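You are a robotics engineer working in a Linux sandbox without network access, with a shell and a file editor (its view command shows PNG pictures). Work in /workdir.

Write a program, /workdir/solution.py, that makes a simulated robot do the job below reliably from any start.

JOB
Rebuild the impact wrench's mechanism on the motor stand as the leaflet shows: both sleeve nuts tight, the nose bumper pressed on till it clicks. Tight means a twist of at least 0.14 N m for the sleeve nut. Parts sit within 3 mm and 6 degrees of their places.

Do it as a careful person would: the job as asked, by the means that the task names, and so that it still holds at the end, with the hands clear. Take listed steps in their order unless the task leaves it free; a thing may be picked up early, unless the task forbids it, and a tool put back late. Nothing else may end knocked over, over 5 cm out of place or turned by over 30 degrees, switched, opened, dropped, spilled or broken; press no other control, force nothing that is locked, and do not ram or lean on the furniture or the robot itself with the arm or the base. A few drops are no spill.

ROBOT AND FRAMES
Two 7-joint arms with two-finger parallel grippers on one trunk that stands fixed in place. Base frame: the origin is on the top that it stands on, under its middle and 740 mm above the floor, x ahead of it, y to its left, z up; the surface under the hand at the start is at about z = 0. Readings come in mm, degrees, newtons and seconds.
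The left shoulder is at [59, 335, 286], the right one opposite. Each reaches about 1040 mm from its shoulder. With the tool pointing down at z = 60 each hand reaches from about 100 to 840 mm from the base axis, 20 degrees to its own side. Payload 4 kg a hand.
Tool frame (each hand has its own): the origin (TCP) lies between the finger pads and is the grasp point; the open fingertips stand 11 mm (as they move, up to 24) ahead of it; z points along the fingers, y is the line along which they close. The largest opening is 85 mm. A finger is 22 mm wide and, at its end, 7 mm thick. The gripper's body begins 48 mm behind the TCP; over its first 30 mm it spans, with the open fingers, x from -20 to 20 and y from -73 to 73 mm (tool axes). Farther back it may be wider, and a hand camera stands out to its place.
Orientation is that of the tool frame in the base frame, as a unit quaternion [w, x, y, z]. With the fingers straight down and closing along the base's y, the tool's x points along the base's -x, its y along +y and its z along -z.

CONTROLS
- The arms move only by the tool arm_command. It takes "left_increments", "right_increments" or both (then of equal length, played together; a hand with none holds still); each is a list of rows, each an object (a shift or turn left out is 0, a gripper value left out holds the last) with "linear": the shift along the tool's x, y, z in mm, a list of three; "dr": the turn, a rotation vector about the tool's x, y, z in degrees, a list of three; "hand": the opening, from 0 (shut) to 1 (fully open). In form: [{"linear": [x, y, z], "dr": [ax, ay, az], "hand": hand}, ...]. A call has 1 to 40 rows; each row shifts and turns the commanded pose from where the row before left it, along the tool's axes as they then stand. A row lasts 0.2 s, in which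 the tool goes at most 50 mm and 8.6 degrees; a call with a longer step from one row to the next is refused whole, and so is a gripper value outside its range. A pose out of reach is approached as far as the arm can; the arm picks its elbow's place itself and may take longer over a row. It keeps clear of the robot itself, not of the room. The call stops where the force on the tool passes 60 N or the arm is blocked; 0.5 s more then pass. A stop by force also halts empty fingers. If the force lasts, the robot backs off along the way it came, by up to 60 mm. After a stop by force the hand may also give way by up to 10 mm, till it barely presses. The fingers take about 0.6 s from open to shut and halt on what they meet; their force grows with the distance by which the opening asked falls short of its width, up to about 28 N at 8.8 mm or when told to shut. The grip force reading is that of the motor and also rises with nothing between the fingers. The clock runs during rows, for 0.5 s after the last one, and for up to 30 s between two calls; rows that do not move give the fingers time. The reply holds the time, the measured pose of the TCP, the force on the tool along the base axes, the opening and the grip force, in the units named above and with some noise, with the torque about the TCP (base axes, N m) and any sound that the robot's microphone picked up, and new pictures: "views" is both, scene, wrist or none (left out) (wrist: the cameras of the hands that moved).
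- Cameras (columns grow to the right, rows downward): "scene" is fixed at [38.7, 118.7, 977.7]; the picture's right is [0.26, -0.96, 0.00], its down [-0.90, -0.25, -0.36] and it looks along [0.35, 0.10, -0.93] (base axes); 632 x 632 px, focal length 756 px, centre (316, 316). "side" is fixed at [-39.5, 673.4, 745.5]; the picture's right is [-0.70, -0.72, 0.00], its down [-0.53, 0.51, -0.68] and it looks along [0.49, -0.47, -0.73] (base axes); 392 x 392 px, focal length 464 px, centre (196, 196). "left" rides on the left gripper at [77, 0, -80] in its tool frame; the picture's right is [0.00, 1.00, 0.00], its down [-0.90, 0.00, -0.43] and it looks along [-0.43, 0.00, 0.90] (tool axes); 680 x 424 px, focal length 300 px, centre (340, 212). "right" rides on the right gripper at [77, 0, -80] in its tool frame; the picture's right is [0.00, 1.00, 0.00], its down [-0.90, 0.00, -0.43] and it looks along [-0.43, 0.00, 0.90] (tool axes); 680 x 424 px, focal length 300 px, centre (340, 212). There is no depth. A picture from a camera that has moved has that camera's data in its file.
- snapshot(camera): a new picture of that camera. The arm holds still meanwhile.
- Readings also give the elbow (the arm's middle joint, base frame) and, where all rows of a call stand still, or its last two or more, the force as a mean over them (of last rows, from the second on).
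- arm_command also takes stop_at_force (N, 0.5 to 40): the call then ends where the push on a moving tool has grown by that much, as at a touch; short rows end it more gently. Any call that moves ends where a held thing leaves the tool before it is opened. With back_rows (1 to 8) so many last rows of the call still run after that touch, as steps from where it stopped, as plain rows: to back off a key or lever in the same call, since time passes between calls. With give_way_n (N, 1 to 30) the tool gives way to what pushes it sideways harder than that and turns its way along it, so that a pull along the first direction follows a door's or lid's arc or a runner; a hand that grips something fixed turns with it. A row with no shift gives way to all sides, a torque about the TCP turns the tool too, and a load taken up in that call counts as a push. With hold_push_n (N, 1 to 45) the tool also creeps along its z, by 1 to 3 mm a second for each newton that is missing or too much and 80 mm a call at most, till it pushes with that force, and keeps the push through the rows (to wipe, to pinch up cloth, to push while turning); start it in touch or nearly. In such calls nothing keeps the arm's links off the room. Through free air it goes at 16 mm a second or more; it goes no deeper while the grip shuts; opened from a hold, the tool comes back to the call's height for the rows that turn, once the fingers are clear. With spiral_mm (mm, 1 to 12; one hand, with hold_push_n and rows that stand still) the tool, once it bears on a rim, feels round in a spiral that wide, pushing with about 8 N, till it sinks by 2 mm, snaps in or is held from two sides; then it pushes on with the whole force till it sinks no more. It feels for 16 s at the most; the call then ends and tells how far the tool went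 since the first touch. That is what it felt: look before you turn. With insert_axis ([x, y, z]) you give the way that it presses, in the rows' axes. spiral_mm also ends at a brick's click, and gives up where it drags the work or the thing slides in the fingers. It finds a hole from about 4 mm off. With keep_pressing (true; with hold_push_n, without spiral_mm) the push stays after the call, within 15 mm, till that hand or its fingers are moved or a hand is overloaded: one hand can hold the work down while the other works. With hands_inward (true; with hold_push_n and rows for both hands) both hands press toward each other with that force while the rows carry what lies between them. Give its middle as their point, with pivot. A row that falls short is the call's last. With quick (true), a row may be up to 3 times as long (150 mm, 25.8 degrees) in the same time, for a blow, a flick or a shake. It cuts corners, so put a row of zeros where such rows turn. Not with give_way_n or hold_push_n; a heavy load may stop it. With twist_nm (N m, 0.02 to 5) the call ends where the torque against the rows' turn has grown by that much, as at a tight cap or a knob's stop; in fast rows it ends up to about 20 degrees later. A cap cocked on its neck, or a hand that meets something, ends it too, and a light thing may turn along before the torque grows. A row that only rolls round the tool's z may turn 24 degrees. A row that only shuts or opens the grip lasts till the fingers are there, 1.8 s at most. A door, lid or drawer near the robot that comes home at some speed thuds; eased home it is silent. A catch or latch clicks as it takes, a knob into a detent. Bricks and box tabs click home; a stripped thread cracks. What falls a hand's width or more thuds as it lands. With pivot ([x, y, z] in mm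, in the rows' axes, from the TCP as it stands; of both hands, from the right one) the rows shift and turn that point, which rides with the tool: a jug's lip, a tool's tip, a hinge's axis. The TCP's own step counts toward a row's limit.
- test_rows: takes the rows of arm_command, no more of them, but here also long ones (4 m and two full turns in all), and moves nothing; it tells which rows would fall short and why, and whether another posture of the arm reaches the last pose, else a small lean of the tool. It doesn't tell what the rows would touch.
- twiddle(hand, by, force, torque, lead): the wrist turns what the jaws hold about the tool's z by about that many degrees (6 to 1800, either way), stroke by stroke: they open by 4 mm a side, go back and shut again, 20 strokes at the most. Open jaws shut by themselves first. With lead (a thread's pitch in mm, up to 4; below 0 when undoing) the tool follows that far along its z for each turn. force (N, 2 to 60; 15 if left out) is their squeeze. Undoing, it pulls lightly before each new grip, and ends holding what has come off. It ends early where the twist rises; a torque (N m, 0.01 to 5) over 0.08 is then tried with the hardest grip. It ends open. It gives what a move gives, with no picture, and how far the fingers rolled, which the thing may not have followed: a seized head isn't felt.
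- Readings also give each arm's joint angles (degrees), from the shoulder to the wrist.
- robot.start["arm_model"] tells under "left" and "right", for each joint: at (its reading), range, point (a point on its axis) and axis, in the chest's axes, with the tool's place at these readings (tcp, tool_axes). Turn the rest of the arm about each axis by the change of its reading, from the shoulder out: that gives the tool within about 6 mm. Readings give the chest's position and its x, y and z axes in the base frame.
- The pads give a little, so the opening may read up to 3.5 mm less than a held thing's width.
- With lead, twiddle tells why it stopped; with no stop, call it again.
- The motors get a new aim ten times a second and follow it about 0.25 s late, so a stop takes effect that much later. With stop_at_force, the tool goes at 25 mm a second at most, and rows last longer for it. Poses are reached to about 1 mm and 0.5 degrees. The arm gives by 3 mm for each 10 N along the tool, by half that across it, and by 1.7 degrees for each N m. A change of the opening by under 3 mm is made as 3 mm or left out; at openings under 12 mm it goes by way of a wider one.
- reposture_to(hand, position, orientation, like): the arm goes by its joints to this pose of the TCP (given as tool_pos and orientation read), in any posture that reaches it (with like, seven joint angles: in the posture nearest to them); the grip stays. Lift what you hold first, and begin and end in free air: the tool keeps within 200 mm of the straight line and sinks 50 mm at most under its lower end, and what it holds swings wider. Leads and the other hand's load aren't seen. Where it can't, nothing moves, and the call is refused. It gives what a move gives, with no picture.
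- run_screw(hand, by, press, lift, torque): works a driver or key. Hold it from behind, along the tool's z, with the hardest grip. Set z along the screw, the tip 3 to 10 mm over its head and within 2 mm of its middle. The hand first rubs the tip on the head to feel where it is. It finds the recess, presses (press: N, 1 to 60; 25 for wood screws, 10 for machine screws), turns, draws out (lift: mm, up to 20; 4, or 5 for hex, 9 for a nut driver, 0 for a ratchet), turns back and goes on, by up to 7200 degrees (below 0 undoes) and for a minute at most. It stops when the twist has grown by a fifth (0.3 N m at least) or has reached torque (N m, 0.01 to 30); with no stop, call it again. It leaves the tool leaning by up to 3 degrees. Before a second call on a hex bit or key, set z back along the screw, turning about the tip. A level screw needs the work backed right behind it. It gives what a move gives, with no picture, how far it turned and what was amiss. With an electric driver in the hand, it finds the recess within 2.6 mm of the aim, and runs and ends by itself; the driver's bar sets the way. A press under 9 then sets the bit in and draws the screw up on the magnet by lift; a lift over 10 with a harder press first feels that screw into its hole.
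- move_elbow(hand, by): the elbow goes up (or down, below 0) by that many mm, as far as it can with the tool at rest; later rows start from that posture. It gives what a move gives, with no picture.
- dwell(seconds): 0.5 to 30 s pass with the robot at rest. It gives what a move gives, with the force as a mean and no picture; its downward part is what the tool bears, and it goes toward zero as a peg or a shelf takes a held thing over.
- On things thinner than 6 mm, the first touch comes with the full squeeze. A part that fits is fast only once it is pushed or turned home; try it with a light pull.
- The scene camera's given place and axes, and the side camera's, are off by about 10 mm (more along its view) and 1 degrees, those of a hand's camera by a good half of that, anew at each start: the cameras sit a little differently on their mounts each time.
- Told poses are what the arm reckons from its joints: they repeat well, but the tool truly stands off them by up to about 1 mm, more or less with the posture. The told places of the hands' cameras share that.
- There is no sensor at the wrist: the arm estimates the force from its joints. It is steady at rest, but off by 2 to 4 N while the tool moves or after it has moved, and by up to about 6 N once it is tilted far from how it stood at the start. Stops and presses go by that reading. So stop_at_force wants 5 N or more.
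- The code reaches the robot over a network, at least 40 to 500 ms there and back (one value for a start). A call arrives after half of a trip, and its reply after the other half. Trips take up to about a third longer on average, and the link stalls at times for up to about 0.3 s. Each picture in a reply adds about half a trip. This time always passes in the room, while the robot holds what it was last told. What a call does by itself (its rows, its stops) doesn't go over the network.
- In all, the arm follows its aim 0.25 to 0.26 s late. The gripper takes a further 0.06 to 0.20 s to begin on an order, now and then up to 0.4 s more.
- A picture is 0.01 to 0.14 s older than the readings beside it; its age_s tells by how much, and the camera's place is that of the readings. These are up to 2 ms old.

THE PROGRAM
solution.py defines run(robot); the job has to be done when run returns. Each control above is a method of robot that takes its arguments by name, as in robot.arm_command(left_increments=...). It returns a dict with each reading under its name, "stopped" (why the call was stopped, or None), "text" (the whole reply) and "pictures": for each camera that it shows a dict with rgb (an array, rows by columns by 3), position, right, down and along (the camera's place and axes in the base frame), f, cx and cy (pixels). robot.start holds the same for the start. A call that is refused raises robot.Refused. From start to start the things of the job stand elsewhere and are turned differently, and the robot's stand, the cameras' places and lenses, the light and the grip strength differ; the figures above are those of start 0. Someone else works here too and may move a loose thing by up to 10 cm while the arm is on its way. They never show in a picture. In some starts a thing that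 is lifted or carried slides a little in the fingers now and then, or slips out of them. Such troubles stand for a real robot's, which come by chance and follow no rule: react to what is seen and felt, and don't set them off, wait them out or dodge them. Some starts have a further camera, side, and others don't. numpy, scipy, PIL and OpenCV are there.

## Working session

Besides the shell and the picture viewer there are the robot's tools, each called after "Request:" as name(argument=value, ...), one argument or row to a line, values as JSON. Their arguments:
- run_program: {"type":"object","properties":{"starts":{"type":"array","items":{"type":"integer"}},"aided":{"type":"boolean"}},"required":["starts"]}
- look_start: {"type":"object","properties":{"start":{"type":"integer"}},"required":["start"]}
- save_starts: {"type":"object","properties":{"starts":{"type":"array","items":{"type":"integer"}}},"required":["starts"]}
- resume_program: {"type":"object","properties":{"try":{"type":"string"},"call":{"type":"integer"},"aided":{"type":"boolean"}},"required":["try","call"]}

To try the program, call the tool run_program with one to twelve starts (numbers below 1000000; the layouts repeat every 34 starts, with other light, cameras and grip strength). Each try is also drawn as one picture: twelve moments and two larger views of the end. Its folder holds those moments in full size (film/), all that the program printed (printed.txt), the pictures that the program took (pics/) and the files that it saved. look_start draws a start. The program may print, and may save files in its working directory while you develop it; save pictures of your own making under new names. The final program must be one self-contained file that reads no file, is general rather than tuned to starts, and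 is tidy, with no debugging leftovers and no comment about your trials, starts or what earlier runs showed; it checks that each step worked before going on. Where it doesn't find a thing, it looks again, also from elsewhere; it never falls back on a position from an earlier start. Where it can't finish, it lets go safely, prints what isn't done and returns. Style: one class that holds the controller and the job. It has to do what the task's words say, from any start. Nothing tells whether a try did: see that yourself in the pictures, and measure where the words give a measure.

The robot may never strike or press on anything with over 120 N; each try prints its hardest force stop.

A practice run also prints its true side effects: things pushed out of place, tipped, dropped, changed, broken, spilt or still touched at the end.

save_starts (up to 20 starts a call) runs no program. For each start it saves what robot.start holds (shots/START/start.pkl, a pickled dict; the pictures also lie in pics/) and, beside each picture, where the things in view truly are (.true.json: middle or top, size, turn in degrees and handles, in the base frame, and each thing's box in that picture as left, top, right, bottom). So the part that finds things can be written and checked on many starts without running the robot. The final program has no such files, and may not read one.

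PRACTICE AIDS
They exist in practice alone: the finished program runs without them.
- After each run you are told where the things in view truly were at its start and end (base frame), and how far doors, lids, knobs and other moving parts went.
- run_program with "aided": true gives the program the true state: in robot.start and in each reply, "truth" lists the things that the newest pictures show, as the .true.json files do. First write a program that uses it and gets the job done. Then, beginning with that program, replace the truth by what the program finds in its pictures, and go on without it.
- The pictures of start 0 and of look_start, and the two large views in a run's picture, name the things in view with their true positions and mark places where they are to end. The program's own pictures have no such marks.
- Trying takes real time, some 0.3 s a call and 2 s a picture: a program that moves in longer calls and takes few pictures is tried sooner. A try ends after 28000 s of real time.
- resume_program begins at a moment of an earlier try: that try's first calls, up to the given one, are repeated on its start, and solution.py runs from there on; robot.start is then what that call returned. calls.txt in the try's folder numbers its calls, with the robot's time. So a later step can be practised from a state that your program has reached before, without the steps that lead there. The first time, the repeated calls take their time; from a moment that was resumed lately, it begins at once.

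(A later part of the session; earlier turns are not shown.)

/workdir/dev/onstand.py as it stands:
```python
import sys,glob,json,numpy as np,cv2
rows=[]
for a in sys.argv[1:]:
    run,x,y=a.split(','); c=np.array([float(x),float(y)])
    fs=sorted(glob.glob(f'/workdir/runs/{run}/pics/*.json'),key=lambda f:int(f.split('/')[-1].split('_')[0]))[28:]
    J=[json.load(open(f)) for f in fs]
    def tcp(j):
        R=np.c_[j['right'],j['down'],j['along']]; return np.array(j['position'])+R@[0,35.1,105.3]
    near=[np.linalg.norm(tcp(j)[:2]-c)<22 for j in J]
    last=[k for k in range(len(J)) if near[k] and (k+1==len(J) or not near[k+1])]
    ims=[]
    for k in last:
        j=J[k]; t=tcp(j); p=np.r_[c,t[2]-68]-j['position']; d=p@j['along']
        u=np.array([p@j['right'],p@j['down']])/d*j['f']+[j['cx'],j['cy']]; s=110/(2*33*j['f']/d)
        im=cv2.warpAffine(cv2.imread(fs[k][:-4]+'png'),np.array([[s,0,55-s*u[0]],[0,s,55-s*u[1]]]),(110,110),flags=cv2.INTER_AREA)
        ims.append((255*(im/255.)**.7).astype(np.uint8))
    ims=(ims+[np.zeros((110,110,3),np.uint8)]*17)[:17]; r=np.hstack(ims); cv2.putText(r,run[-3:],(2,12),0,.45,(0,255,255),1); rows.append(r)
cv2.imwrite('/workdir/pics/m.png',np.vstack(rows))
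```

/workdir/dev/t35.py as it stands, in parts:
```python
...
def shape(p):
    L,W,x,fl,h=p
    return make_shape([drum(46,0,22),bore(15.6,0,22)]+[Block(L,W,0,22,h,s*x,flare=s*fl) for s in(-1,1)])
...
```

Request:
run_program(
  starts=[1051,1090,1093,1094,1097,1098,1100,1102,1105,1110,1112,1115],
)

```text
start 1051: the program ran to its end; ended at 1423 s after 640 calls; force stops 0; side effects: none; picture: runs/052_start1051/film.png
truly, at the start (base frame, mm): motor stand middle [360.0, 139.0, 57.0], turned 151.0 degrees; sun gear middle [311.0, 435.0, 18.0], turned 162.0 degrees; planet gear middle [309.0, 330.0, 18.0], turned 59.0 degrees; planet gear middle [301.0, 266.0, 18.0], turned -61.0 degrees; planet gear middle [131.0, 401.0, 6.0], turned 122.0 degrees; ring gear middle [433.0, 315.0, 18.0], turned 104.0 degrees; cam shaft middle [358.0, 399.0, 43.0], turned -90.0 degrees; spring seat middle [349.0, 529.0, 16.0], turned -149.0 degrees; hammer spring middle [497.0, 132.0, 23.0], turned -100.0 degrees; impact hammer middle [426.0, 399.0, 26.0], turned 20.0 degrees; square drive anvil middle [214.0, 130.0, 33.0], turned -80.0 degrees; bronze bushing middle [183.0, 49.0, 6.0], turned -161.0 degrees; hammer case middle [473.0, -26.0, 60.0], turned -88.0 degrees; sleeve nut middle [358.0, 24.0, 55.0], turned -90.0 degrees; sleeve nut middle [358.0, -46.0, 55.0], turned -90.0 degrees; nose bumper middle [152.0, -64.0, 7.0], turned -15.0 degrees
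truly, at the end (base frame, mm): motor stand middle [360.0, 139.0, 57.0], turned 151.0 degrees; sun gear middle [360.0, 139.0, 88.0], turned 164.0 degrees; planet gear middle [374.0, 139.0, 88.0], turned 19.0 degrees; planet gear middle [353.0, 127.0, 88.0], turned 80.0 degrees; planet gear middle [353.0, 152.0, 88.0], turned 142.0 degrees; ring gear middle [360.0, 139.0, 88.0], turned -34.0 degrees; cam shaft middle [360.0, 140.0, 125.0], turned -89.0 degrees; spring seat middle [360.0, 140.0, 106.0], turned -73.0 degrees; hammer spring middle [361.0, 140.0, 115.0], turned 176.0 degrees; impact hammer middle [360.0, 140.0, 140.0], turned -30.0 degrees; square drive anvil middle [360.0, 139.0, 172.0], turned -30.0 degrees; hammer case middle [359.0, 139.0, 130.0], turned -29.0 degrees; sleeve nut middle [400.0, 117.0, 131.0], turned -141.0 degrees; sleeve nut middle [320.0, 162.0, 131.0], turned 112.0 degrees; nose bumper middle [359.0, 139.0, 173.0], turned 158.0 degrees
sleeve nut: it slipped out of the fingers
Done.

start 1090: the program ran to its end; ended at 1289 s after 554 calls; force stops 0; side effects: none; picture: runs/052_start1090/film.png
truly, at the start (base frame, mm): motor stand middle [381.0, -36.0, 57.0], turned -90.0 degrees; sun gear middle [131.0, 153.0, 6.0], turned -12.0 degrees; planet gear middle [260.0, 185.0, 18.0], turned -147.0 degrees; planet gear middle [305.0, 302.0, 18.0], turned 21.0 degrees; planet gear middle [296.0, 24.0, 18.0], turned -132.0 degrees; ring gear middle [487.0, 0.0, 18.0], turned 175.0 degrees; cam shaft middle [334.0, 203.0, 43.0], turned 149.0 degrees; spring seat middle [241.0, 133.0, 19.0], turned -135.0 degrees; hammer spring middle [489.0, -117.0, 23.0], turned -41.0 degrees; impact hammer middle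 [341.0, 122.0, 26.0], turned 73.0 degrees; square drive anvil middle [299.0, -382.0, 37.0], turned -128.0 degrees; bronze bushing middle [155.0, -197.0, 6.0], turned 21.0 degrees; hammer case middle [466.0, -229.0, 60.0], turned -90.0 degrees; sleeve nut middle [358.0, -176.0, 55.0], turned -90.0 degrees; sleeve nut middle [358.0, -246.0, 55.0], turned -90.0 degrees; nose bumper middle [282.0, -86.0, 19.0], turned 128.0 degrees
truly, at the end (base frame, mm): motor stand middle [381.0, -36.0, 57.0], turned -90.0 degrees; planet gear middle [374.0, -23.0, 88.0], turned 32.0 degrees; planet gear middle [374.0, -49.0, 88.0], turned 0.0 degrees; ring gear middle [382.0, -36.0, 88.0], turned 85.0 degrees; cam shaft middle [382.0, -36.0, 125.0], turned 30.0 degrees; spring seat middle [381.0, -36.0, 106.0], turned -21.0 degrees; hammer spring middle [381.0, -37.0, 115.0], turned 43.0 degrees; impact hammer middle [382.0, -36.0, 140.0], turned 90.0 degrees; square drive anvil middle [381.0, -36.0, 172.0], turned -91.0 degrees; bronze bushing middle [382.0, -36.0, 161.0], turned -17.0 degrees; hammer case middle [382.0, -37.0, 130.0], turned 90.0 degrees; sleeve nut middle [381.0, 10.0, 131.0], turned 137.0 degrees; sleeve nut middle [381.0, -82.0, 131.0], turned 103.0 degrees; nose bumper middle [382.0, -37.0, 173.0], turned 48.0 degrees
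spring seat: it slipped out of the fingers
bronze bushing: it slipped out of the fingers
Done.

start 1093: the program ran to its end; ended at 1299 s after 515 calls; force stops 0; side effects: none; picture: runs/052_start1093/film.png
truly, at the start (base frame, mm): motor stand middle [420.0, 47.0, 57.0], turned 28.0 degrees; sun gear middle [151.0, 312.0, 6.0], turned -111.0 degrees; planet gear middle [190.0, 249.0, 6.0], turned -97.0 degrees; planet gear middle [231.0, 236.0, 18.0], turned -4.0 degrees; planet gear middle [314.0, 236.0, 18.0], turned -171.0 degrees; ring gear middle [375.0, 228.0, 18.0], turned 60.0 degrees; cam shaft middle [358.0, 299.0, 43.0], turned -90.0 degrees; spring seat middle [346.0, 369.0, 19.0], turned 28.0 degrees; hammer spring middle [477.0, 204.0, 23.0], turned -63.0 degrees; impact hammer middle [493.0, 302.0, 26.0], turned 86.0 degrees; square drive anvil middle [310.0, -135.0, 37.0], turned -128.0 degrees; bronze bushing middle [325.0, -303.0, 13.0], turned -180.0 degrees; hammer case middle [446.0, -126.0, 60.0], turned -90.0 degrees; sleeve nut middle [358.0, -76.0, 55.0], turned -90.0 degrees; sleeve nut middle [358.0, -146.0, 55.0], turned -90.0 degrees; nose bumper middle [148.0, 12.0, 7.0], turned 87.0 degrees
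truly, at the end (base frame, mm): motor stand middle [420.0, 47.0, 57.0], turned 28.0 degrees; planet gear middle [434.0, 47.0, 88.0], turned -149.0 degrees; planet gear middle [413.0, 59.0, 88.0], turned 138.0 degrees; ring gear middle [420.0, 47.0, 88.0], turned -178.0 degrees; cam shaft middle [420.0, 47.0, 125.0], turned -92.0 degrees; spring seat middle [420.0, 47.0, 106.0], turned 96.0 degrees; hammer spring middle [420.0, 47.0, 115.0], turned 89.0 degrees; impact hammer middle [420.0, 47.0, 140.0], turned -151.0 degrees; square drive anvil middle [420.0, 47.0, 172.0], turned -151.0 degrees; bronze bushing middle [420.0, 47.0, 161.0], turned -68.0 degrees; hammer case middle [420.0, 47.0, 130.0], turned -152.0 degrees; sleeve nut middle [380.0, 25.0, 131.0], turned -103.0 degrees; sleeve nut middle [461.0, 69.0, 131.0], turned 121.0 degrees; nose bumper middle [420.0, 47.0, 173.0], turned 96.0 degrees
sun gear: the fingers did not close on it
cam shaft: it slipped out of the fingers
Done.

start 1094: the program ran to its end; ended at 2020 s after 742 calls; force stops 0; side effects: none; picture: runs/052_start1094/film.png
truly, at the start (base frame, mm): motor stand middle [366.0, -33.0, 57.0], turned -177.0 degrees; sun gear middle [310.0, 249.0, 18.0], turned -147.0 degrees; planet gear middle [191.0, 159.0, 6.0], turned 113.0 degrees; planet gear middle [229.0, 169.0, 18.0], turned 45.0 degrees; planet gear middle [214.0, 258.0, 6.0], turned -83.0 degrees; ring gear middle [358.0, 109.0, 18.0], turned -90.0 degrees; cam shaft middle [398.0, 193.0, 43.0], turned -48.0 degrees; spring seat middle [347.0, 295.0, 19.0], turned -169.0 degrees; hammer spring middle [425.0, 110.0, 23.0], turned 130.0 degrees; impact hammer middle [465.0, 173.0, 26.0],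 turned -95.0 degrees; square drive anvil middle [356.0, -429.0, 11.0], turned 37.0 degrees; bronze bushing middle [191.0, -69.0, 6.0], turned -84.0 degrees; hammer case middle [467.0, -202.0, 60.0], turned -101.0 degrees; sleeve nut middle [358.0, -176.0, 55.0], turned -90.0 degrees; sleeve nut middle [358.0, -246.0, 55.0], turned -90.0 degrees; nose bumper middle [123.0, -166.0, 7.0], turned 132.0 degrees
truly, at the end (base frame, mm): motor stand middle [366.0, -33.0, 57.0], turned -177.0 degrees; sun gear middle [366.0, -33.0, 88.0], turned -113.0 degrees; planet gear middle [379.0, -25.0, 88.0], turned -125.0 degrees; planet gear middle [367.0, -48.0, 88.0], turned -132.0 degrees; planet gear middle [353.0, -27.0, 88.0], turned -82.0 degrees; ring gear middle [366.0, -34.0, 88.0], turned 98.0 degrees; cam shaft middle [367.0, -33.0, 125.0], turned -177.0 degrees; spring seat middle [367.0, -33.0, 106.0], turned -81.0 degrees; hammer spring middle [367.0, -33.0, 115.0], turned 52.0 degrees; impact hammer middle [367.0, -33.0, 140.0], turned -177.0 degrees; square drive anvil middle [367.0, -34.0, 172.0], turned -176.0 degrees; bronze bushing middle [367.0, -34.0, 161.0], turned -171.0 degrees; hammer case middle [366.0, -34.0, 130.0], turned 3.0 degrees; sleeve nut middle [412.0, -31.0, 131.0], turned -143.0 degrees; sleeve nut middle [320.0, -36.0, 131.0], turned 55.0 degrees; nose bumper middle [366.0, -34.0, 173.0], turned -136.0 degrees
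anvil: it slipped out of the fingers
hammer case: it slid in the fingers
hammer case: it slipped out of the fingers
nose bumper: it slipped out of the fingers
Done.

start 1097: the program ran to its end; ended at 1501 s after 632 calls; force stops 0; side effects: none; picture: runs/052_start1097/film.png
truly, at the start (base frame, mm): motor stand middle [381.0, -36.0, 57.0], turned -90.0 degrees; sun gear middle [213.0, 126.0, 6.0], turned 112.0 degrees; planet gear middle [375.0, 243.0, 18.0], turned 112.0 degrees; planet gear middle [327.0, 304.0, 18.0], turned 127.0 degrees; planet gear middle [255.0, 236.0, 18.0], turned -123.0 degrees; ring gear middle [350.0, 83.0, 18.0], turned 96.0 degrees; cam shaft middle [330.0, 192.0, 43.0], turned -122.0 degrees; spring seat middle [161.0, 152.0, 7.0], turned 85.0 degrees; hammer spring middle [484.0, -105.0, 23.0], turned 36.0 degrees; impact hammer middle [464.0, 141.0, 26.0], turned -42.0 degrees; square drive anvil middle [355.0, -366.0, 37.0], turned 24.0 degrees; bronze bushing middle [303.0, -389.0, 18.0], turned 66.0 degrees; hammer case middle [446.0, -226.0, 60.0], turned -90.0 degrees; sleeve nut middle [358.0, -176.0, 55.0], turned -90.0 degrees; sleeve nut middle [358.0, -246.0, 55.0], turned -90.0 degrees; nose bumper middle [123.0, -108.0, 7.0], turned 117.0 degrees
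truly, at the end (base frame, mm): motor stand middle [381.0, -36.0, 57.0], turned -90.0 degrees; sun gear middle [381.0, -36.0, 88.0], turned -117.0 degrees; planet gear middle [396.0, -36.0, 88.0], turned 24.0 degrees; planet gear middle [374.0, -49.0, 88.0], turned -73.0 degrees; planet gear middle [374.0, -23.0, 88.0], turned -103.0 degrees; ring gear middle [381.0, -36.0, 88.0], turned 121.0 degrees; cam shaft middle [381.0, -36.0, 125.0], turned -90.0 degrees; spring seat middle [381.0, -36.0, 106.0], turned -45.0 degrees; hammer spring middle [382.0, -36.0, 115.0], turned 90.0 degrees; impact hammer middle [381.0, -35.0, 140.0], turned -90.0 degrees; square drive anvil middle [381.0, -36.0, 172.0], turned -90.0 degrees; hammer case middle [381.0, -37.0, 130.0], turned 90.0 degrees; sleeve nut middle [381.0, 10.0, 131.0], turned 134.0 degrees; sleeve nut middle [381.0, -82.0, 131.0], turned 22.0 degrees; nose bumper middle [381.0, -37.0, 173.0], turned -43.0 degrees
spring seat: the fingers did not close on it
sleeve nut: it slipped out of the fingers
Done.

start 1098: the program ran to its end; ended at 1557 s after 642 calls; force stops 0; side effects: none; picture: runs/052_start1098/film.png
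truly, at the start (base frame, mm): motor stand middle [381.0, -136.0, 57.0], turned -90.0 degrees; sun gear middle [283.0, 64.0, 18.0], turned -150.0 degrees; planet gear middle [177.0, 34.0, 6.0], turned 141.0 degrees; planet gear middle [236.0, 125.0, 18.0], turned -127.0 degrees; planet gear middle [374.0, 272.0, 6.0], turned -51.0 degrees; ring gear middle [358.0, 9.0, 18.0], turned -90.0 degrees; cam shaft middle [358.0, 99.0, 43.0], turned -90.0 degrees; spring seat middle [316.0, 244.0, 7.0], turned 12.0 degrees; hammer spring middle [476.0, -75.0, 23.0], turned 133.0 degrees; impact hammer middle [430.0, 72.0, 26.0], turned 121.0 degrees; square drive anvil middle [315.0, -528.0, 10.0], turned -66.0 degrees; bronze bushing middle [151.0, -174.0, 6.0], turned -36.0 degrees; hammer case middle [450.0, -283.0, 60.0], turned 97.0 degrees; sleeve nut middle [358.0, -276.0, 55.0], turned -90.0 degrees; sleeve nut middle [358.0, -346.0, 55.0], turned -90.0 degrees; nose bumper middle [211.0, -314.0, 13.0], turned 157.0 degrees
truly, at the end (base frame, mm): motor stand middle [381.0, -136.0, 57.0], turned -90.0 degrees; planet gear middle [396.0, -136.0, 88.0], turned 12.0 degrees; planet gear middle [374.0, -123.0, 88.0], turned -78.0 degrees; planet gear middle [374.0, -148.0, 88.0], turned -40.0 degrees; ring gear middle [381.0, -135.0, 88.0], turned 45.0 degrees; cam shaft middle [381.0, -136.0, 125.0], turned 150.0 degrees; spring seat middle [380.0, -135.0, 106.0], turned 166.0 degrees; hammer spring middle [381.0, -135.0, 115.0], turned -134.0 degrees; impact hammer middle [381.0, -135.0, 140.0], turned -90.0 degrees; square drive anvil middle [381.0, -136.0, 172.0], turned -88.0 degrees; bronze bushing middle [381.0, -136.0, 161.0], turned 127.0 degrees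; hammer case middle [381.0, -136.0, 130.0], turned -91.0 degrees; sleeve nut middle [381.0, -90.0, 131.0], turned -50.0 degrees; sleeve nut middle [381.0, -182.0, 131.0], turned -52.0 degrees; nose bumper middle [381.0, -136.0, 173.0], turned -134.0 degrees
nose bumper: it slipped out of the fingers
Done.

start 1100: the program ran to its end; ended at 1290 s after 490 calls; force stops 0; side effects: none; picture: runs/052_start1100/film.png
truly, at the start (base frame, mm): motor stand middle [334.0, 149.0, 57.0], turned 97.0 degrees; sun gear middle [264.0, 340.0, 18.0], turned -177.0 degrees; planet gear middle [336.0, 545.0, 6.0], turned -13.0 degrees; planet gear middle [314.0, 393.0, 18.0], turned -36.0 degrees; planet gear middle [217.0, 359.0, 8.0], turned 107.0 degrees; ring gear middle [489.0, 197.0, 18.0], turned -4.0 degrees; cam shaft middle [359.0, 312.0, 43.0], turned -64.0 degrees; spring seat middle [383.0, 475.0, 19.0], turned 8.0 degrees; hammer spring middle [457.0, 269.0, 23.0], turned -119.0 degrees; impact hammer middle [375.0, 388.0, 26.0], turned 149.0 degrees; square drive anvil middle [199.0, 44.0, 25.0], turned -14.0 degrees; bronze bushing middle [233.0, -119.0, 18.0], turned 170.0 degrees; hammer case middle [475.0, -23.0, 60.0], turned 79.0 degrees; sleeve nut middle [358.0, 24.0, 55.0], turned -90.0 degrees; sleeve nut middle [358.0, -46.0, 55.0], turned -90.0 degrees; nose bumper middle [262.0, 20.0, 19.0], turned -93.0 degrees
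truly, at the end (base frame, mm): motor stand middle [334.0, 149.0, 57.0], turned 97.0 degrees; sun gear middle [335.0, 149.0, 88.0], turned -102.0 degrees; planet gear middle [343.0, 137.0, 88.0], turned -166.0 degrees; planet gear middle [320.0, 147.0, 88.0], turned 53.0 degrees; planet gear middle [340.0, 162.0, 88.0], turned -100.0 degrees; ring gear middle [335.0, 149.0, 88.0], turned -156.0 degrees; cam shaft middle [334.0, 149.0, 125.0], turned -23.0 degrees; spring seat middle [334.0, 150.0, 106.0], turned 15.0 degrees; hammer spring middle [334.0, 150.0, 115.0], turned -130.0 degrees; impact hammer middle [334.0, 149.0, 140.0], turned -83.0 degrees; square drive anvil middle [334.0, 149.0, 172.0], turned -83.0 degrees; bronze bushing middle [334.0, 149.0, 161.0], turned -13.0 degrees; hammer case middle [334.0, 149.0, 130.0], turned 97.0 degrees; sleeve nut middle [340.0, 103.0, 131.0], turned 161.0 degrees; sleeve nut middle [329.0, 194.0, 131.0], turned -78.0 degrees; nose bumper middle [334.0, 149.0, 173.0], turned 118.0 degrees
Done.

start 1102: the program ran to its end; ended at 1253 s after 543 calls; force stops 0; side effects: none; picture: runs/052_start1102/film.png
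truly, at the start (base frame, mm): motor stand middle [347.0, 144.0, 57.0], turned -162.0 degrees; sun gear middle [270.0, 376.0, 18.0], turned 109.0 degrees; planet gear middle [306.0, 436.0, 18.0], turned -15.0 degrees; planet gear middle [166.0, 332.0, 6.0], turned -132.0 degrees; planet gear middle [244.0, 429.0, 18.0], turned 23.0 degrees; ring gear middle [481.0, 221.0, 18.0], turned 4.0 degrees; cam shaft middle [333.0, 384.0, 43.0], turned 140.0 degrees; spring seat middle [339.0, 505.0, 19.0], turned -179.0 degrees; hammer spring middle [410.0, 332.0, 23.0], turned 36.0 degrees; impact hammer middle [334.0, 269.0, 26.0], turned -58.0 degrees; square drive anvil middle [177.0, 0.0, 10.0], turned 64.0 degrees; bronze bushing middle [179.0, 79.0, 6.0], turned 169.0 degrees; hammer case middle [446.0, -26.0, 60.0], turned -90.0 degrees; sleeve nut middle [358.0, 24.0, 55.0], turned -90.0 degrees; sleeve nut middle [358.0, -46.0, 55.0], turned -90.0 degrees; nose bumper middle [353.0, -135.0, 19.0], turned 139.0 degrees
truly, at the end (base frame, mm): motor stand middle [347.0, 144.0, 57.0], turned -162.0 degrees; sun gear middle [347.0, 144.0, 88.0], turned 59.0 degrees; planet gear middle [357.0, 155.0, 88.0], turned 114.0 degrees; planet gear middle [351.0, 130.0, 88.0], turned -54.0 degrees; planet gear middle [333.0, 147.0, 88.0], turned -100.0 degrees; ring gear middle [347.0, 144.0, 88.0], turned 122.0 degrees; cam shaft middle [347.0, 144.0, 125.0], turned -162.0 degrees; spring seat middle [348.0, 144.0, 106.0], turned -126.0 degrees; hammer spring middle [348.0, 144.0, 115.0], turned 42.0 degrees; impact hammer middle [347.0, 144.0, 140.0], turned 19.0 degrees; square drive anvil middle [347.0, 144.0, 172.0], turned -162.0 degrees; bronze bushing middle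 [347.0, 144.0, 161.0], turned 97.0 degrees; hammer case middle [347.0, 144.0, 130.0], turned -162.0 degrees; sleeve nut middle [391.0, 158.0, 131.0], turned 86.0 degrees; sleeve nut middle [303.0, 130.0, 131.0], turned -165.0 degrees; nose bumper middle [347.0, 144.0, 173.0], turned -128.0 degrees
Done.

start 1105: the program ran to its end; ended at 1318 s after 529 calls; force stops 0; side effects: none; picture: runs/052_start1105/film.png
truly, at the start (base frame, mm): motor stand middle [361.0, 71.0, 57.0], turned -173.0 degrees; sun gear middle [242.0, 296.0, 18.0], turned -12.0 degrees; planet gear middle [328.0, 409.0, 18.0], turned 124.0 degrees; planet gear middle [210.0, 408.0, 8.0], turned -89.0 degrees; planet gear middle [181.0, 363.0, 6.0], turned -91.0 degrees; ring gear middle [383.0, 243.0, 18.0], turned 164.0 degrees; cam shaft middle [337.0, 322.0, 43.0], turned -67.0 degrees; spring seat middle [335.0, 497.0, 7.0], turned -88.0 degrees; hammer spring middle [454.0, 217.0, 23.0], turned 144.0 degrees; impact hammer middle [485.0, 305.0, 26.0], turned -112.0 degrees; square drive anvil middle [202.0, -102.0, 25.0], turned -179.0 degrees; bronze bushing middle [313.0, -122.0, 18.0], turned 5.0 degrees; hammer case middle [446.0, -76.0, 60.0], turned -90.0 degrees; sleeve nut middle [358.0, -26.0, 55.0], turned -90.0 degrees; sleeve nut middle [358.0, -96.0, 55.0], turned -90.0 degrees; nose bumper middle [344.0, -255.0, 15.0], turned -153.0 degrees
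truly, at the end (base frame, mm): motor stand middle [361.0, 71.0, 57.0], turned -173.0 degrees; planet gear middle [363.0, 56.0, 88.0], turned -37.0 degrees; ring gear middle [362.0, 71.0, 88.0], turned -169.0 degrees; cam shaft middle [362.0, 71.0, 125.0], turned 67.0 degrees; spring seat middle [362.0, 71.0, 106.0], turned -70.0 degrees; hammer spring middle [362.0, 72.0, 115.0], turned 124.0 degrees; impact hammer middle [362.0, 71.0, 140.0], turned -172.0 degrees; square drive anvil middle [361.0, 71.0, 172.0], turned -173.0 degrees; bronze bushing middle [362.0, 71.0, 161.0], turned -138.0 degrees; hammer case middle [361.0, 71.0, 130.0], turned 7.0 degrees; sleeve nut middle [407.0, 77.0, 131.0], turned 10.0 degrees; sleeve nut middle [316.0, 65.0, 131.0], turned -129.0 degrees; nose bumper middle [361.0, 71.0, 173.0], turned 141.0 degrees
nose bumper: it slipped out of the fingers
Done.

start 1110: the program ran to its end; ended at 1343 s after 584 calls; force stops 0; side effects: none; picture: runs/052_start1110/film.png
truly, at the start (base frame, mm): motor stand middle [381.0, 164.0, 57.0], turned -90.0 degrees; sun gear middle [362.0, 466.0, 18.0], turned -47.0 degrees; planet gear middle [382.0, 518.0, 18.0], turned -94.0 degrees; planet gear middle [187.0, 368.0, 6.0], turned -153.0 degrees; planet gear middle [303.0, 225.0, 18.0], turned -81.0 degrees; ring gear middle [441.0, 361.0, 18.0], turned -176.0 degrees; cam shaft middle [463.0, 280.0, 43.0], turned -47.0 degrees; spring seat middle [255.0, 387.0, 19.0], turned 100.0 degrees; hammer spring middle [473.0, 119.0, 23.0], turned -69.0 degrees; impact hammer middle [526.0, 417.0, 21.0], turned -164.0 degrees; square drive anvil middle [252.0, -70.0, 37.0], turned 179.0 degrees; bronze bushing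 middle [264.0, -6.0, 18.0], turned -157.0 degrees; hammer case middle [470.0, -29.0, 60.0], turned 77.0 degrees; sleeve nut middle [358.0, 24.0, 55.0], turned -90.0 degrees; sleeve nut middle [358.0, -46.0, 55.0], turned -90.0 degrees; nose bumper middle [210.0, 117.0, 13.0], turned -92.0 degrees
truly, at the end (base frame, mm): motor stand middle [381.0, 164.0, 57.0], turned -90.0 degrees; sun gear middle [381.0, 164.0, 88.0], turned -165.0 degrees; planet gear middle [374.0, 151.0, 88.0], turned -96.0 degrees; planet gear middle [374.0, 176.0, 88.0], turned 67.0 degrees; planet gear middle [395.0, 164.0, 88.0], turned 101.0 degrees; ring gear middle [381.0, 163.0, 88.0], turned -156.0 degrees; cam shaft middle [381.0, 164.0, 125.0], turned 30.0 degrees; spring seat middle [381.0, 164.0, 106.0], turned -110.0 degrees; hammer spring middle [381.0, 165.0, 115.0], turned 70.0 degrees; impact hammer middle [381.0, 164.0, 140.0], turned -90.0 degrees; square drive anvil middle [381.0, 164.0, 172.0], turned 90.0 degrees; bronze bushing middle [381.0, 164.0, 161.0], turned -52.0 degrees; hammer case middle [381.0, 164.0, 130.0], turned 90.0 degrees; sleeve nut middle [381.0, 210.0, 131.0], turned -28.0 degrees; sleeve nut middle [381.0, 118.0, 131.0], turned -45.0 degrees; nose bumper middle [381.0, 164.0, 173.0], turned 79.0 degrees
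impact hammer: it slipped out of the fingers
Done.

start 1112: the program ran to its end; ended at 1170 s after 496 calls; force stops 0; side effects: none; picture: runs/052_start1112/film.png
truly, at the start (base frame, mm): motor stand middle [326.0, -27.0, 57.0], turned -42.0 degrees; sun gear middle [268.0, 259.0, 18.0], turned -36.0 degrees; planet gear middle [235.0, 139.0, 18.0], turned 52.0 degrees; planet gear middle [152.0, 146.0, 6.0], turned 126.0 degrees; planet gear middle [309.0, 126.0, 18.0], turned 21.0 degrees; ring gear middle [478.0, 47.0, 18.0], turned 84.0 degrees; cam shaft middle [358.0, 199.0, 43.0], turned -90.0 degrees; spring seat middle [358.0, 363.0, 7.0], turned -61.0 degrees; hammer spring middle [458.0, 135.0, 23.0], turned -111.0 degrees; impact hammer middle [451.0, 199.0, 26.0], turned -90.0 degrees; square drive anvil middle [350.0, -359.0, 37.0], turned -142.0 degrees; bronze bushing middle [281.0, -340.0, 18.0], turned 102.0 degrees; hammer case middle [446.0, -226.0, 60.0], turned -90.0 degrees; sleeve nut middle [358.0, -176.0, 55.0], turned -90.0 degrees; sleeve nut middle [358.0, -246.0, 55.0], turned -90.0 degrees; nose bumper middle [68.0, -106.0, 7.0], turned 144.0 degrees
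truly, at the end (base frame, mm): motor stand middle [326.0, -27.0, 57.0], turned -43.0 degrees; planet gear middle [312.0, -24.0, 88.0], turned 143.0 degrees; planet gear middle [331.0, -41.0, 88.0], turned 175.0 degrees; planet gear middle [336.0, -16.0, 88.0], turned 172.0 degrees; ring gear middle [326.0, -28.0, 88.0], turned -7.0 degrees; cam shaft middle [326.0, -27.0, 125.0], turned -43.0 degrees; spring seat middle [326.0, -27.0, 106.0], turned 151.0 degrees; hammer spring middle [326.0, -27.0, 115.0], turned -10.0 degrees; impact hammer middle [325.0, -28.0, 140.0], turned 136.0 degrees; square drive anvil middle [326.0, -27.0, 172.0], turned 137.0 degrees; bronze bushing middle [327.0, -28.0, 161.0], turned 169.0 degrees; hammer case middle [326.0, -28.0, 130.0], turned -43.0 degrees; sleeve nut middle [292.0, 4.0, 131.0], turned -176.0 degrees; sleeve nut middle [360.0, -58.0, 131.0], turned 6.0 degrees; nose bumper middle [326.0, -28.0, 173.0], turned 31.0 degrees
Done.

start 1115: the program ran to its end; ended at 1239 s after 512 calls; force stops 0; side effects: none; picture: runs/052_start1115/film.png
truly, at the start (base frame, mm): motor stand middle [381.0, -136.0, 57.0], turned -90.0 degrees; sun gear middle [235.0, 81.0, 18.0], turned -48.0 degrees; planet gear middle [314.0, 250.0, 6.0], turned 55.0 degrees; planet gear middle [359.0, 183.0, 18.0], turned 121.0 degrees; planet gear middle [352.0, 234.0, 6.0], turned 117.0 degrees; ring gear middle [391.0, -13.0, 18.0], turned -173.0 degrees; cam shaft middle [358.0, 99.0, 43.0], turned -90.0 degrees; spring seat middle [121.0, 128.0, 7.0], turned -47.0 degrees; hammer spring middle [483.0, -104.0, 23.0], turned -3.0 degrees; impact hammer middle [451.0, 99.0, 26.0], turned -90.0 degrees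; square drive anvil middle [252.0, -363.0, 37.0], turned 160.0 degrees; bronze bushing middle [186.0, -186.0, 6.0], turned 6.0 degrees; hammer case middle [470.0, -326.0, 60.0], turned -100.0 degrees; sleeve nut middle [358.0, -276.0, 55.0], turned -90.0 degrees; sleeve nut middle [358.0, -346.0, 55.0], turned -90.0 degrees; nose bumper middle [326.0, -462.0, 19.0], turned 104.0 degrees
truly, at the end (base frame, mm): motor stand middle [381.0, -136.0, 57.0], turned -90.0 degrees; planet gear middle [374.0, -149.0, 88.0], turned -3.0 degrees; planet gear middle [395.0, -136.0, 88.0], turned -150.0 degrees; planet gear middle [374.0, -124.0, 88.0], turned -120.0 degrees; ring gear middle [381.0, -137.0, 88.0], turned -122.0 degrees; cam shaft middle [381.0, -136.0, 125.0], turned 150.0 degrees; spring seat middle [380.0, -136.0, 106.0], turned 59.0 degrees; hammer spring middle [381.0, -136.0, 115.0], turned -48.0 degrees; impact hammer middle [381.0, -136.0, 140.0], turned 90.0 degrees; square drive anvil middle [381.0, -136.0, 172.0], turned -91.0 degrees; bronze bushing middle [381.0, -136.0, 161.0], turned -174.0 degrees; hammer case middle [381.0, -136.0, 130.0], turned 91.0 degrees; sleeve nut middle [381.0, -90.0, 131.0], turned 139.0 degrees; sleeve nut middle [381.0, -182.0, 131.0], turned 86.0 degrees; nose bumper middle [381.0, -136.0, 173.0], turned 29.0 degrees
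Done.
```

```bash
cd /workdir && cmp solution.py dev/final_j.py && python3 -m py_compile solution.py && grep -nE "#D|log\(|open\(|pickle|truth|trial|traceback|^class " solution.py | grep -v "np.log"; python3 dev/onstand.py 052_start1051,360,139 052_start1090,381,-36 052_start1093,420,47 052_start1097,381,-36 052_start1098,381,-136 052_start1105,361,71 052_start1112,326,-27 052_start1115,381,-136 && python3 -c "
import cv2; im=cv2.imread('/workdir/pics/m.png'); cv2.imwrite('/workdir/pics/m.png',im[:,:1540])
im=cv2.imread('/workdir/runs/052_start1094/film.png'); s=1100/im.shape[1]; cv2.imwrite('/workdir/pics/a.png',cv2.resize(im,None,fx=s,fy=s,interpolation=cv2.INTER_AREA))"; for d in runs/052_*; do echo $d $(grep -c slipped $d/printed.txt) $(tail -1 $d/printed.txt); done
```

```text
771:class Mechanic:
runs/052_start1051 1 Done.
runs/052_start1090 2 Done.
runs/052_start1093 1 Done.
runs/052_start1094 3 Done.
runs/052_start1097 1 Done.
runs/052_start1098 1 Done.
runs/052_start1100 0 Done.
runs/052_start1102 0 Done.
runs/052_start1105 1 Done.
runs/052_start1110 1 Done.
runs/052_start1112 0 Done.
runs/052_start1115 0 Done.
```

View /workdir/pics/m.png

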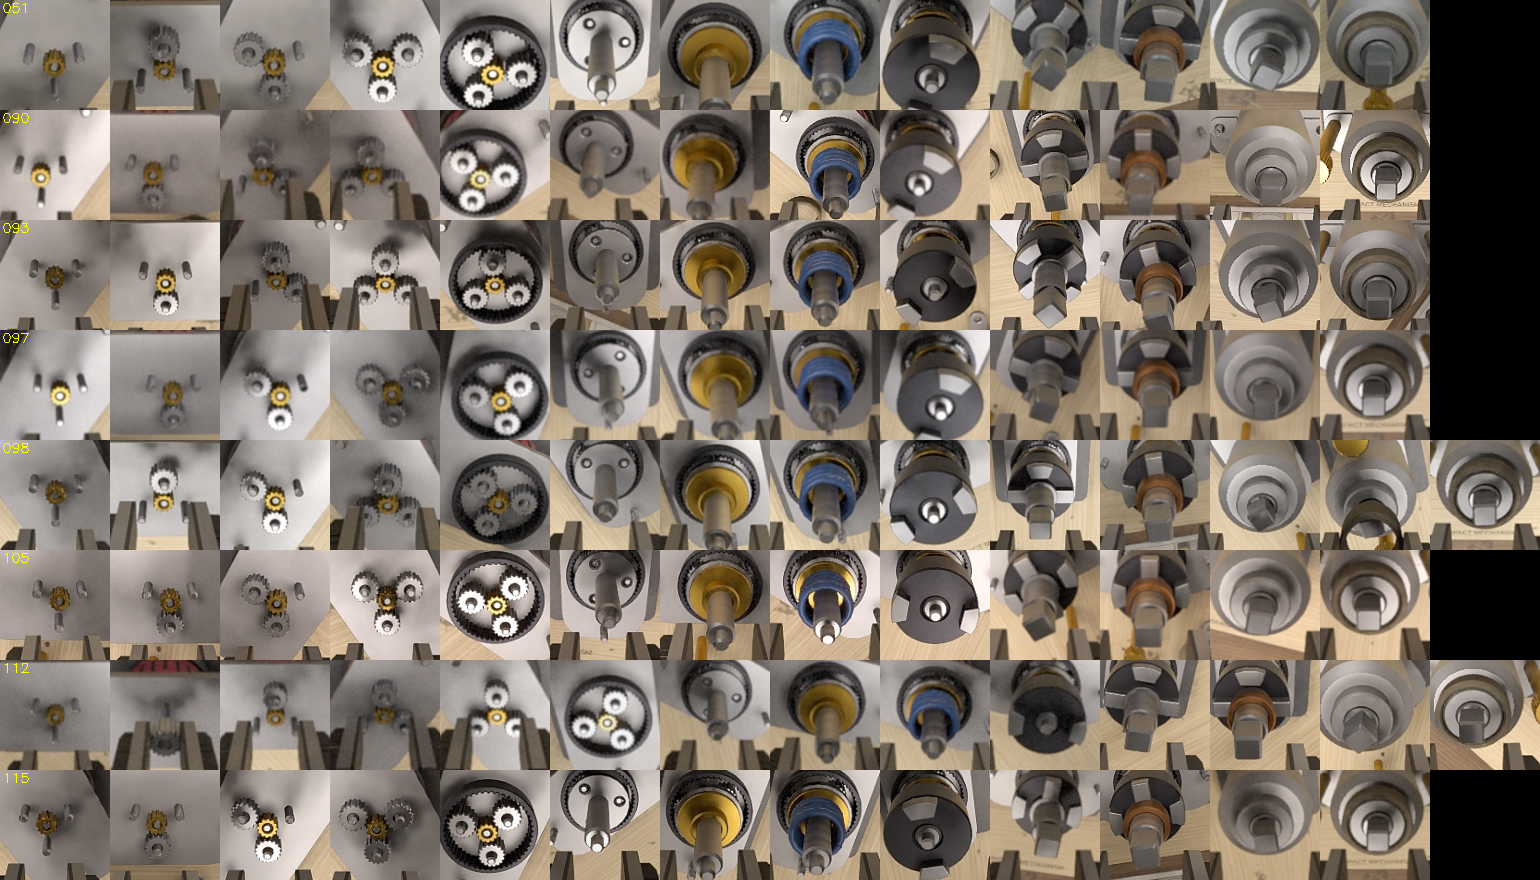

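View /workdir/pics/a.png

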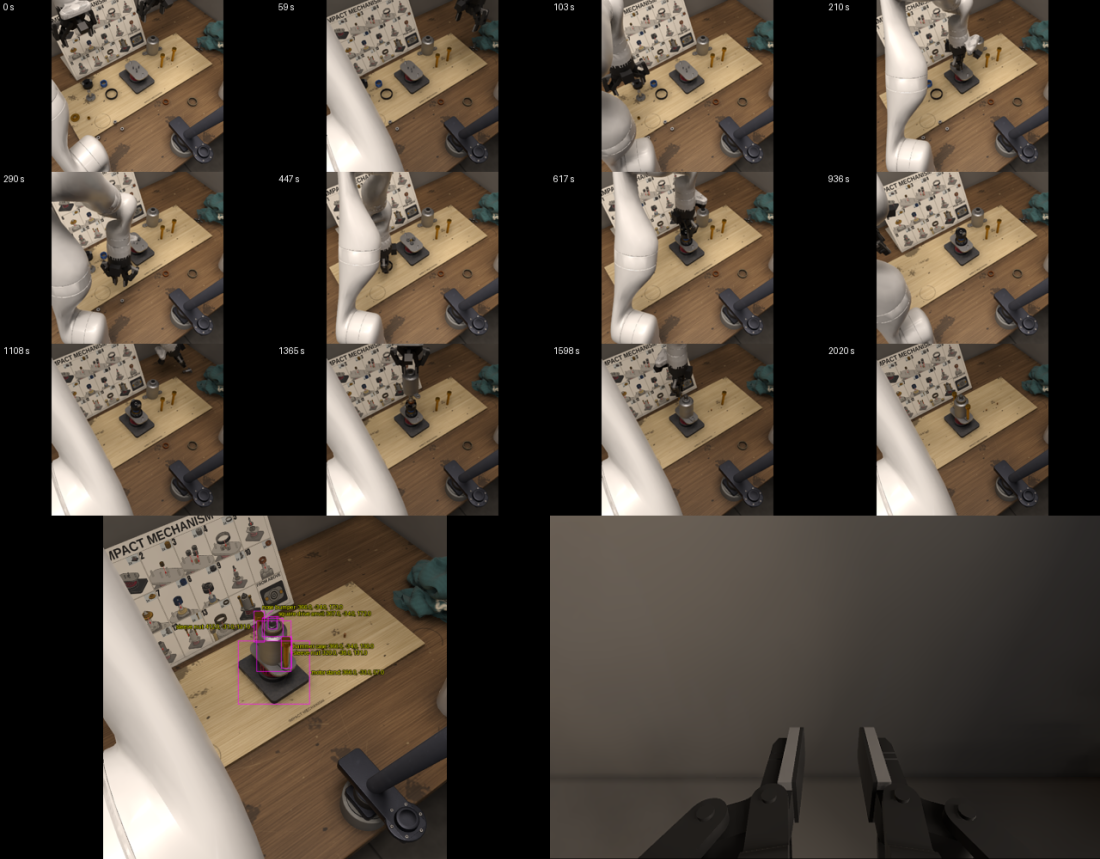

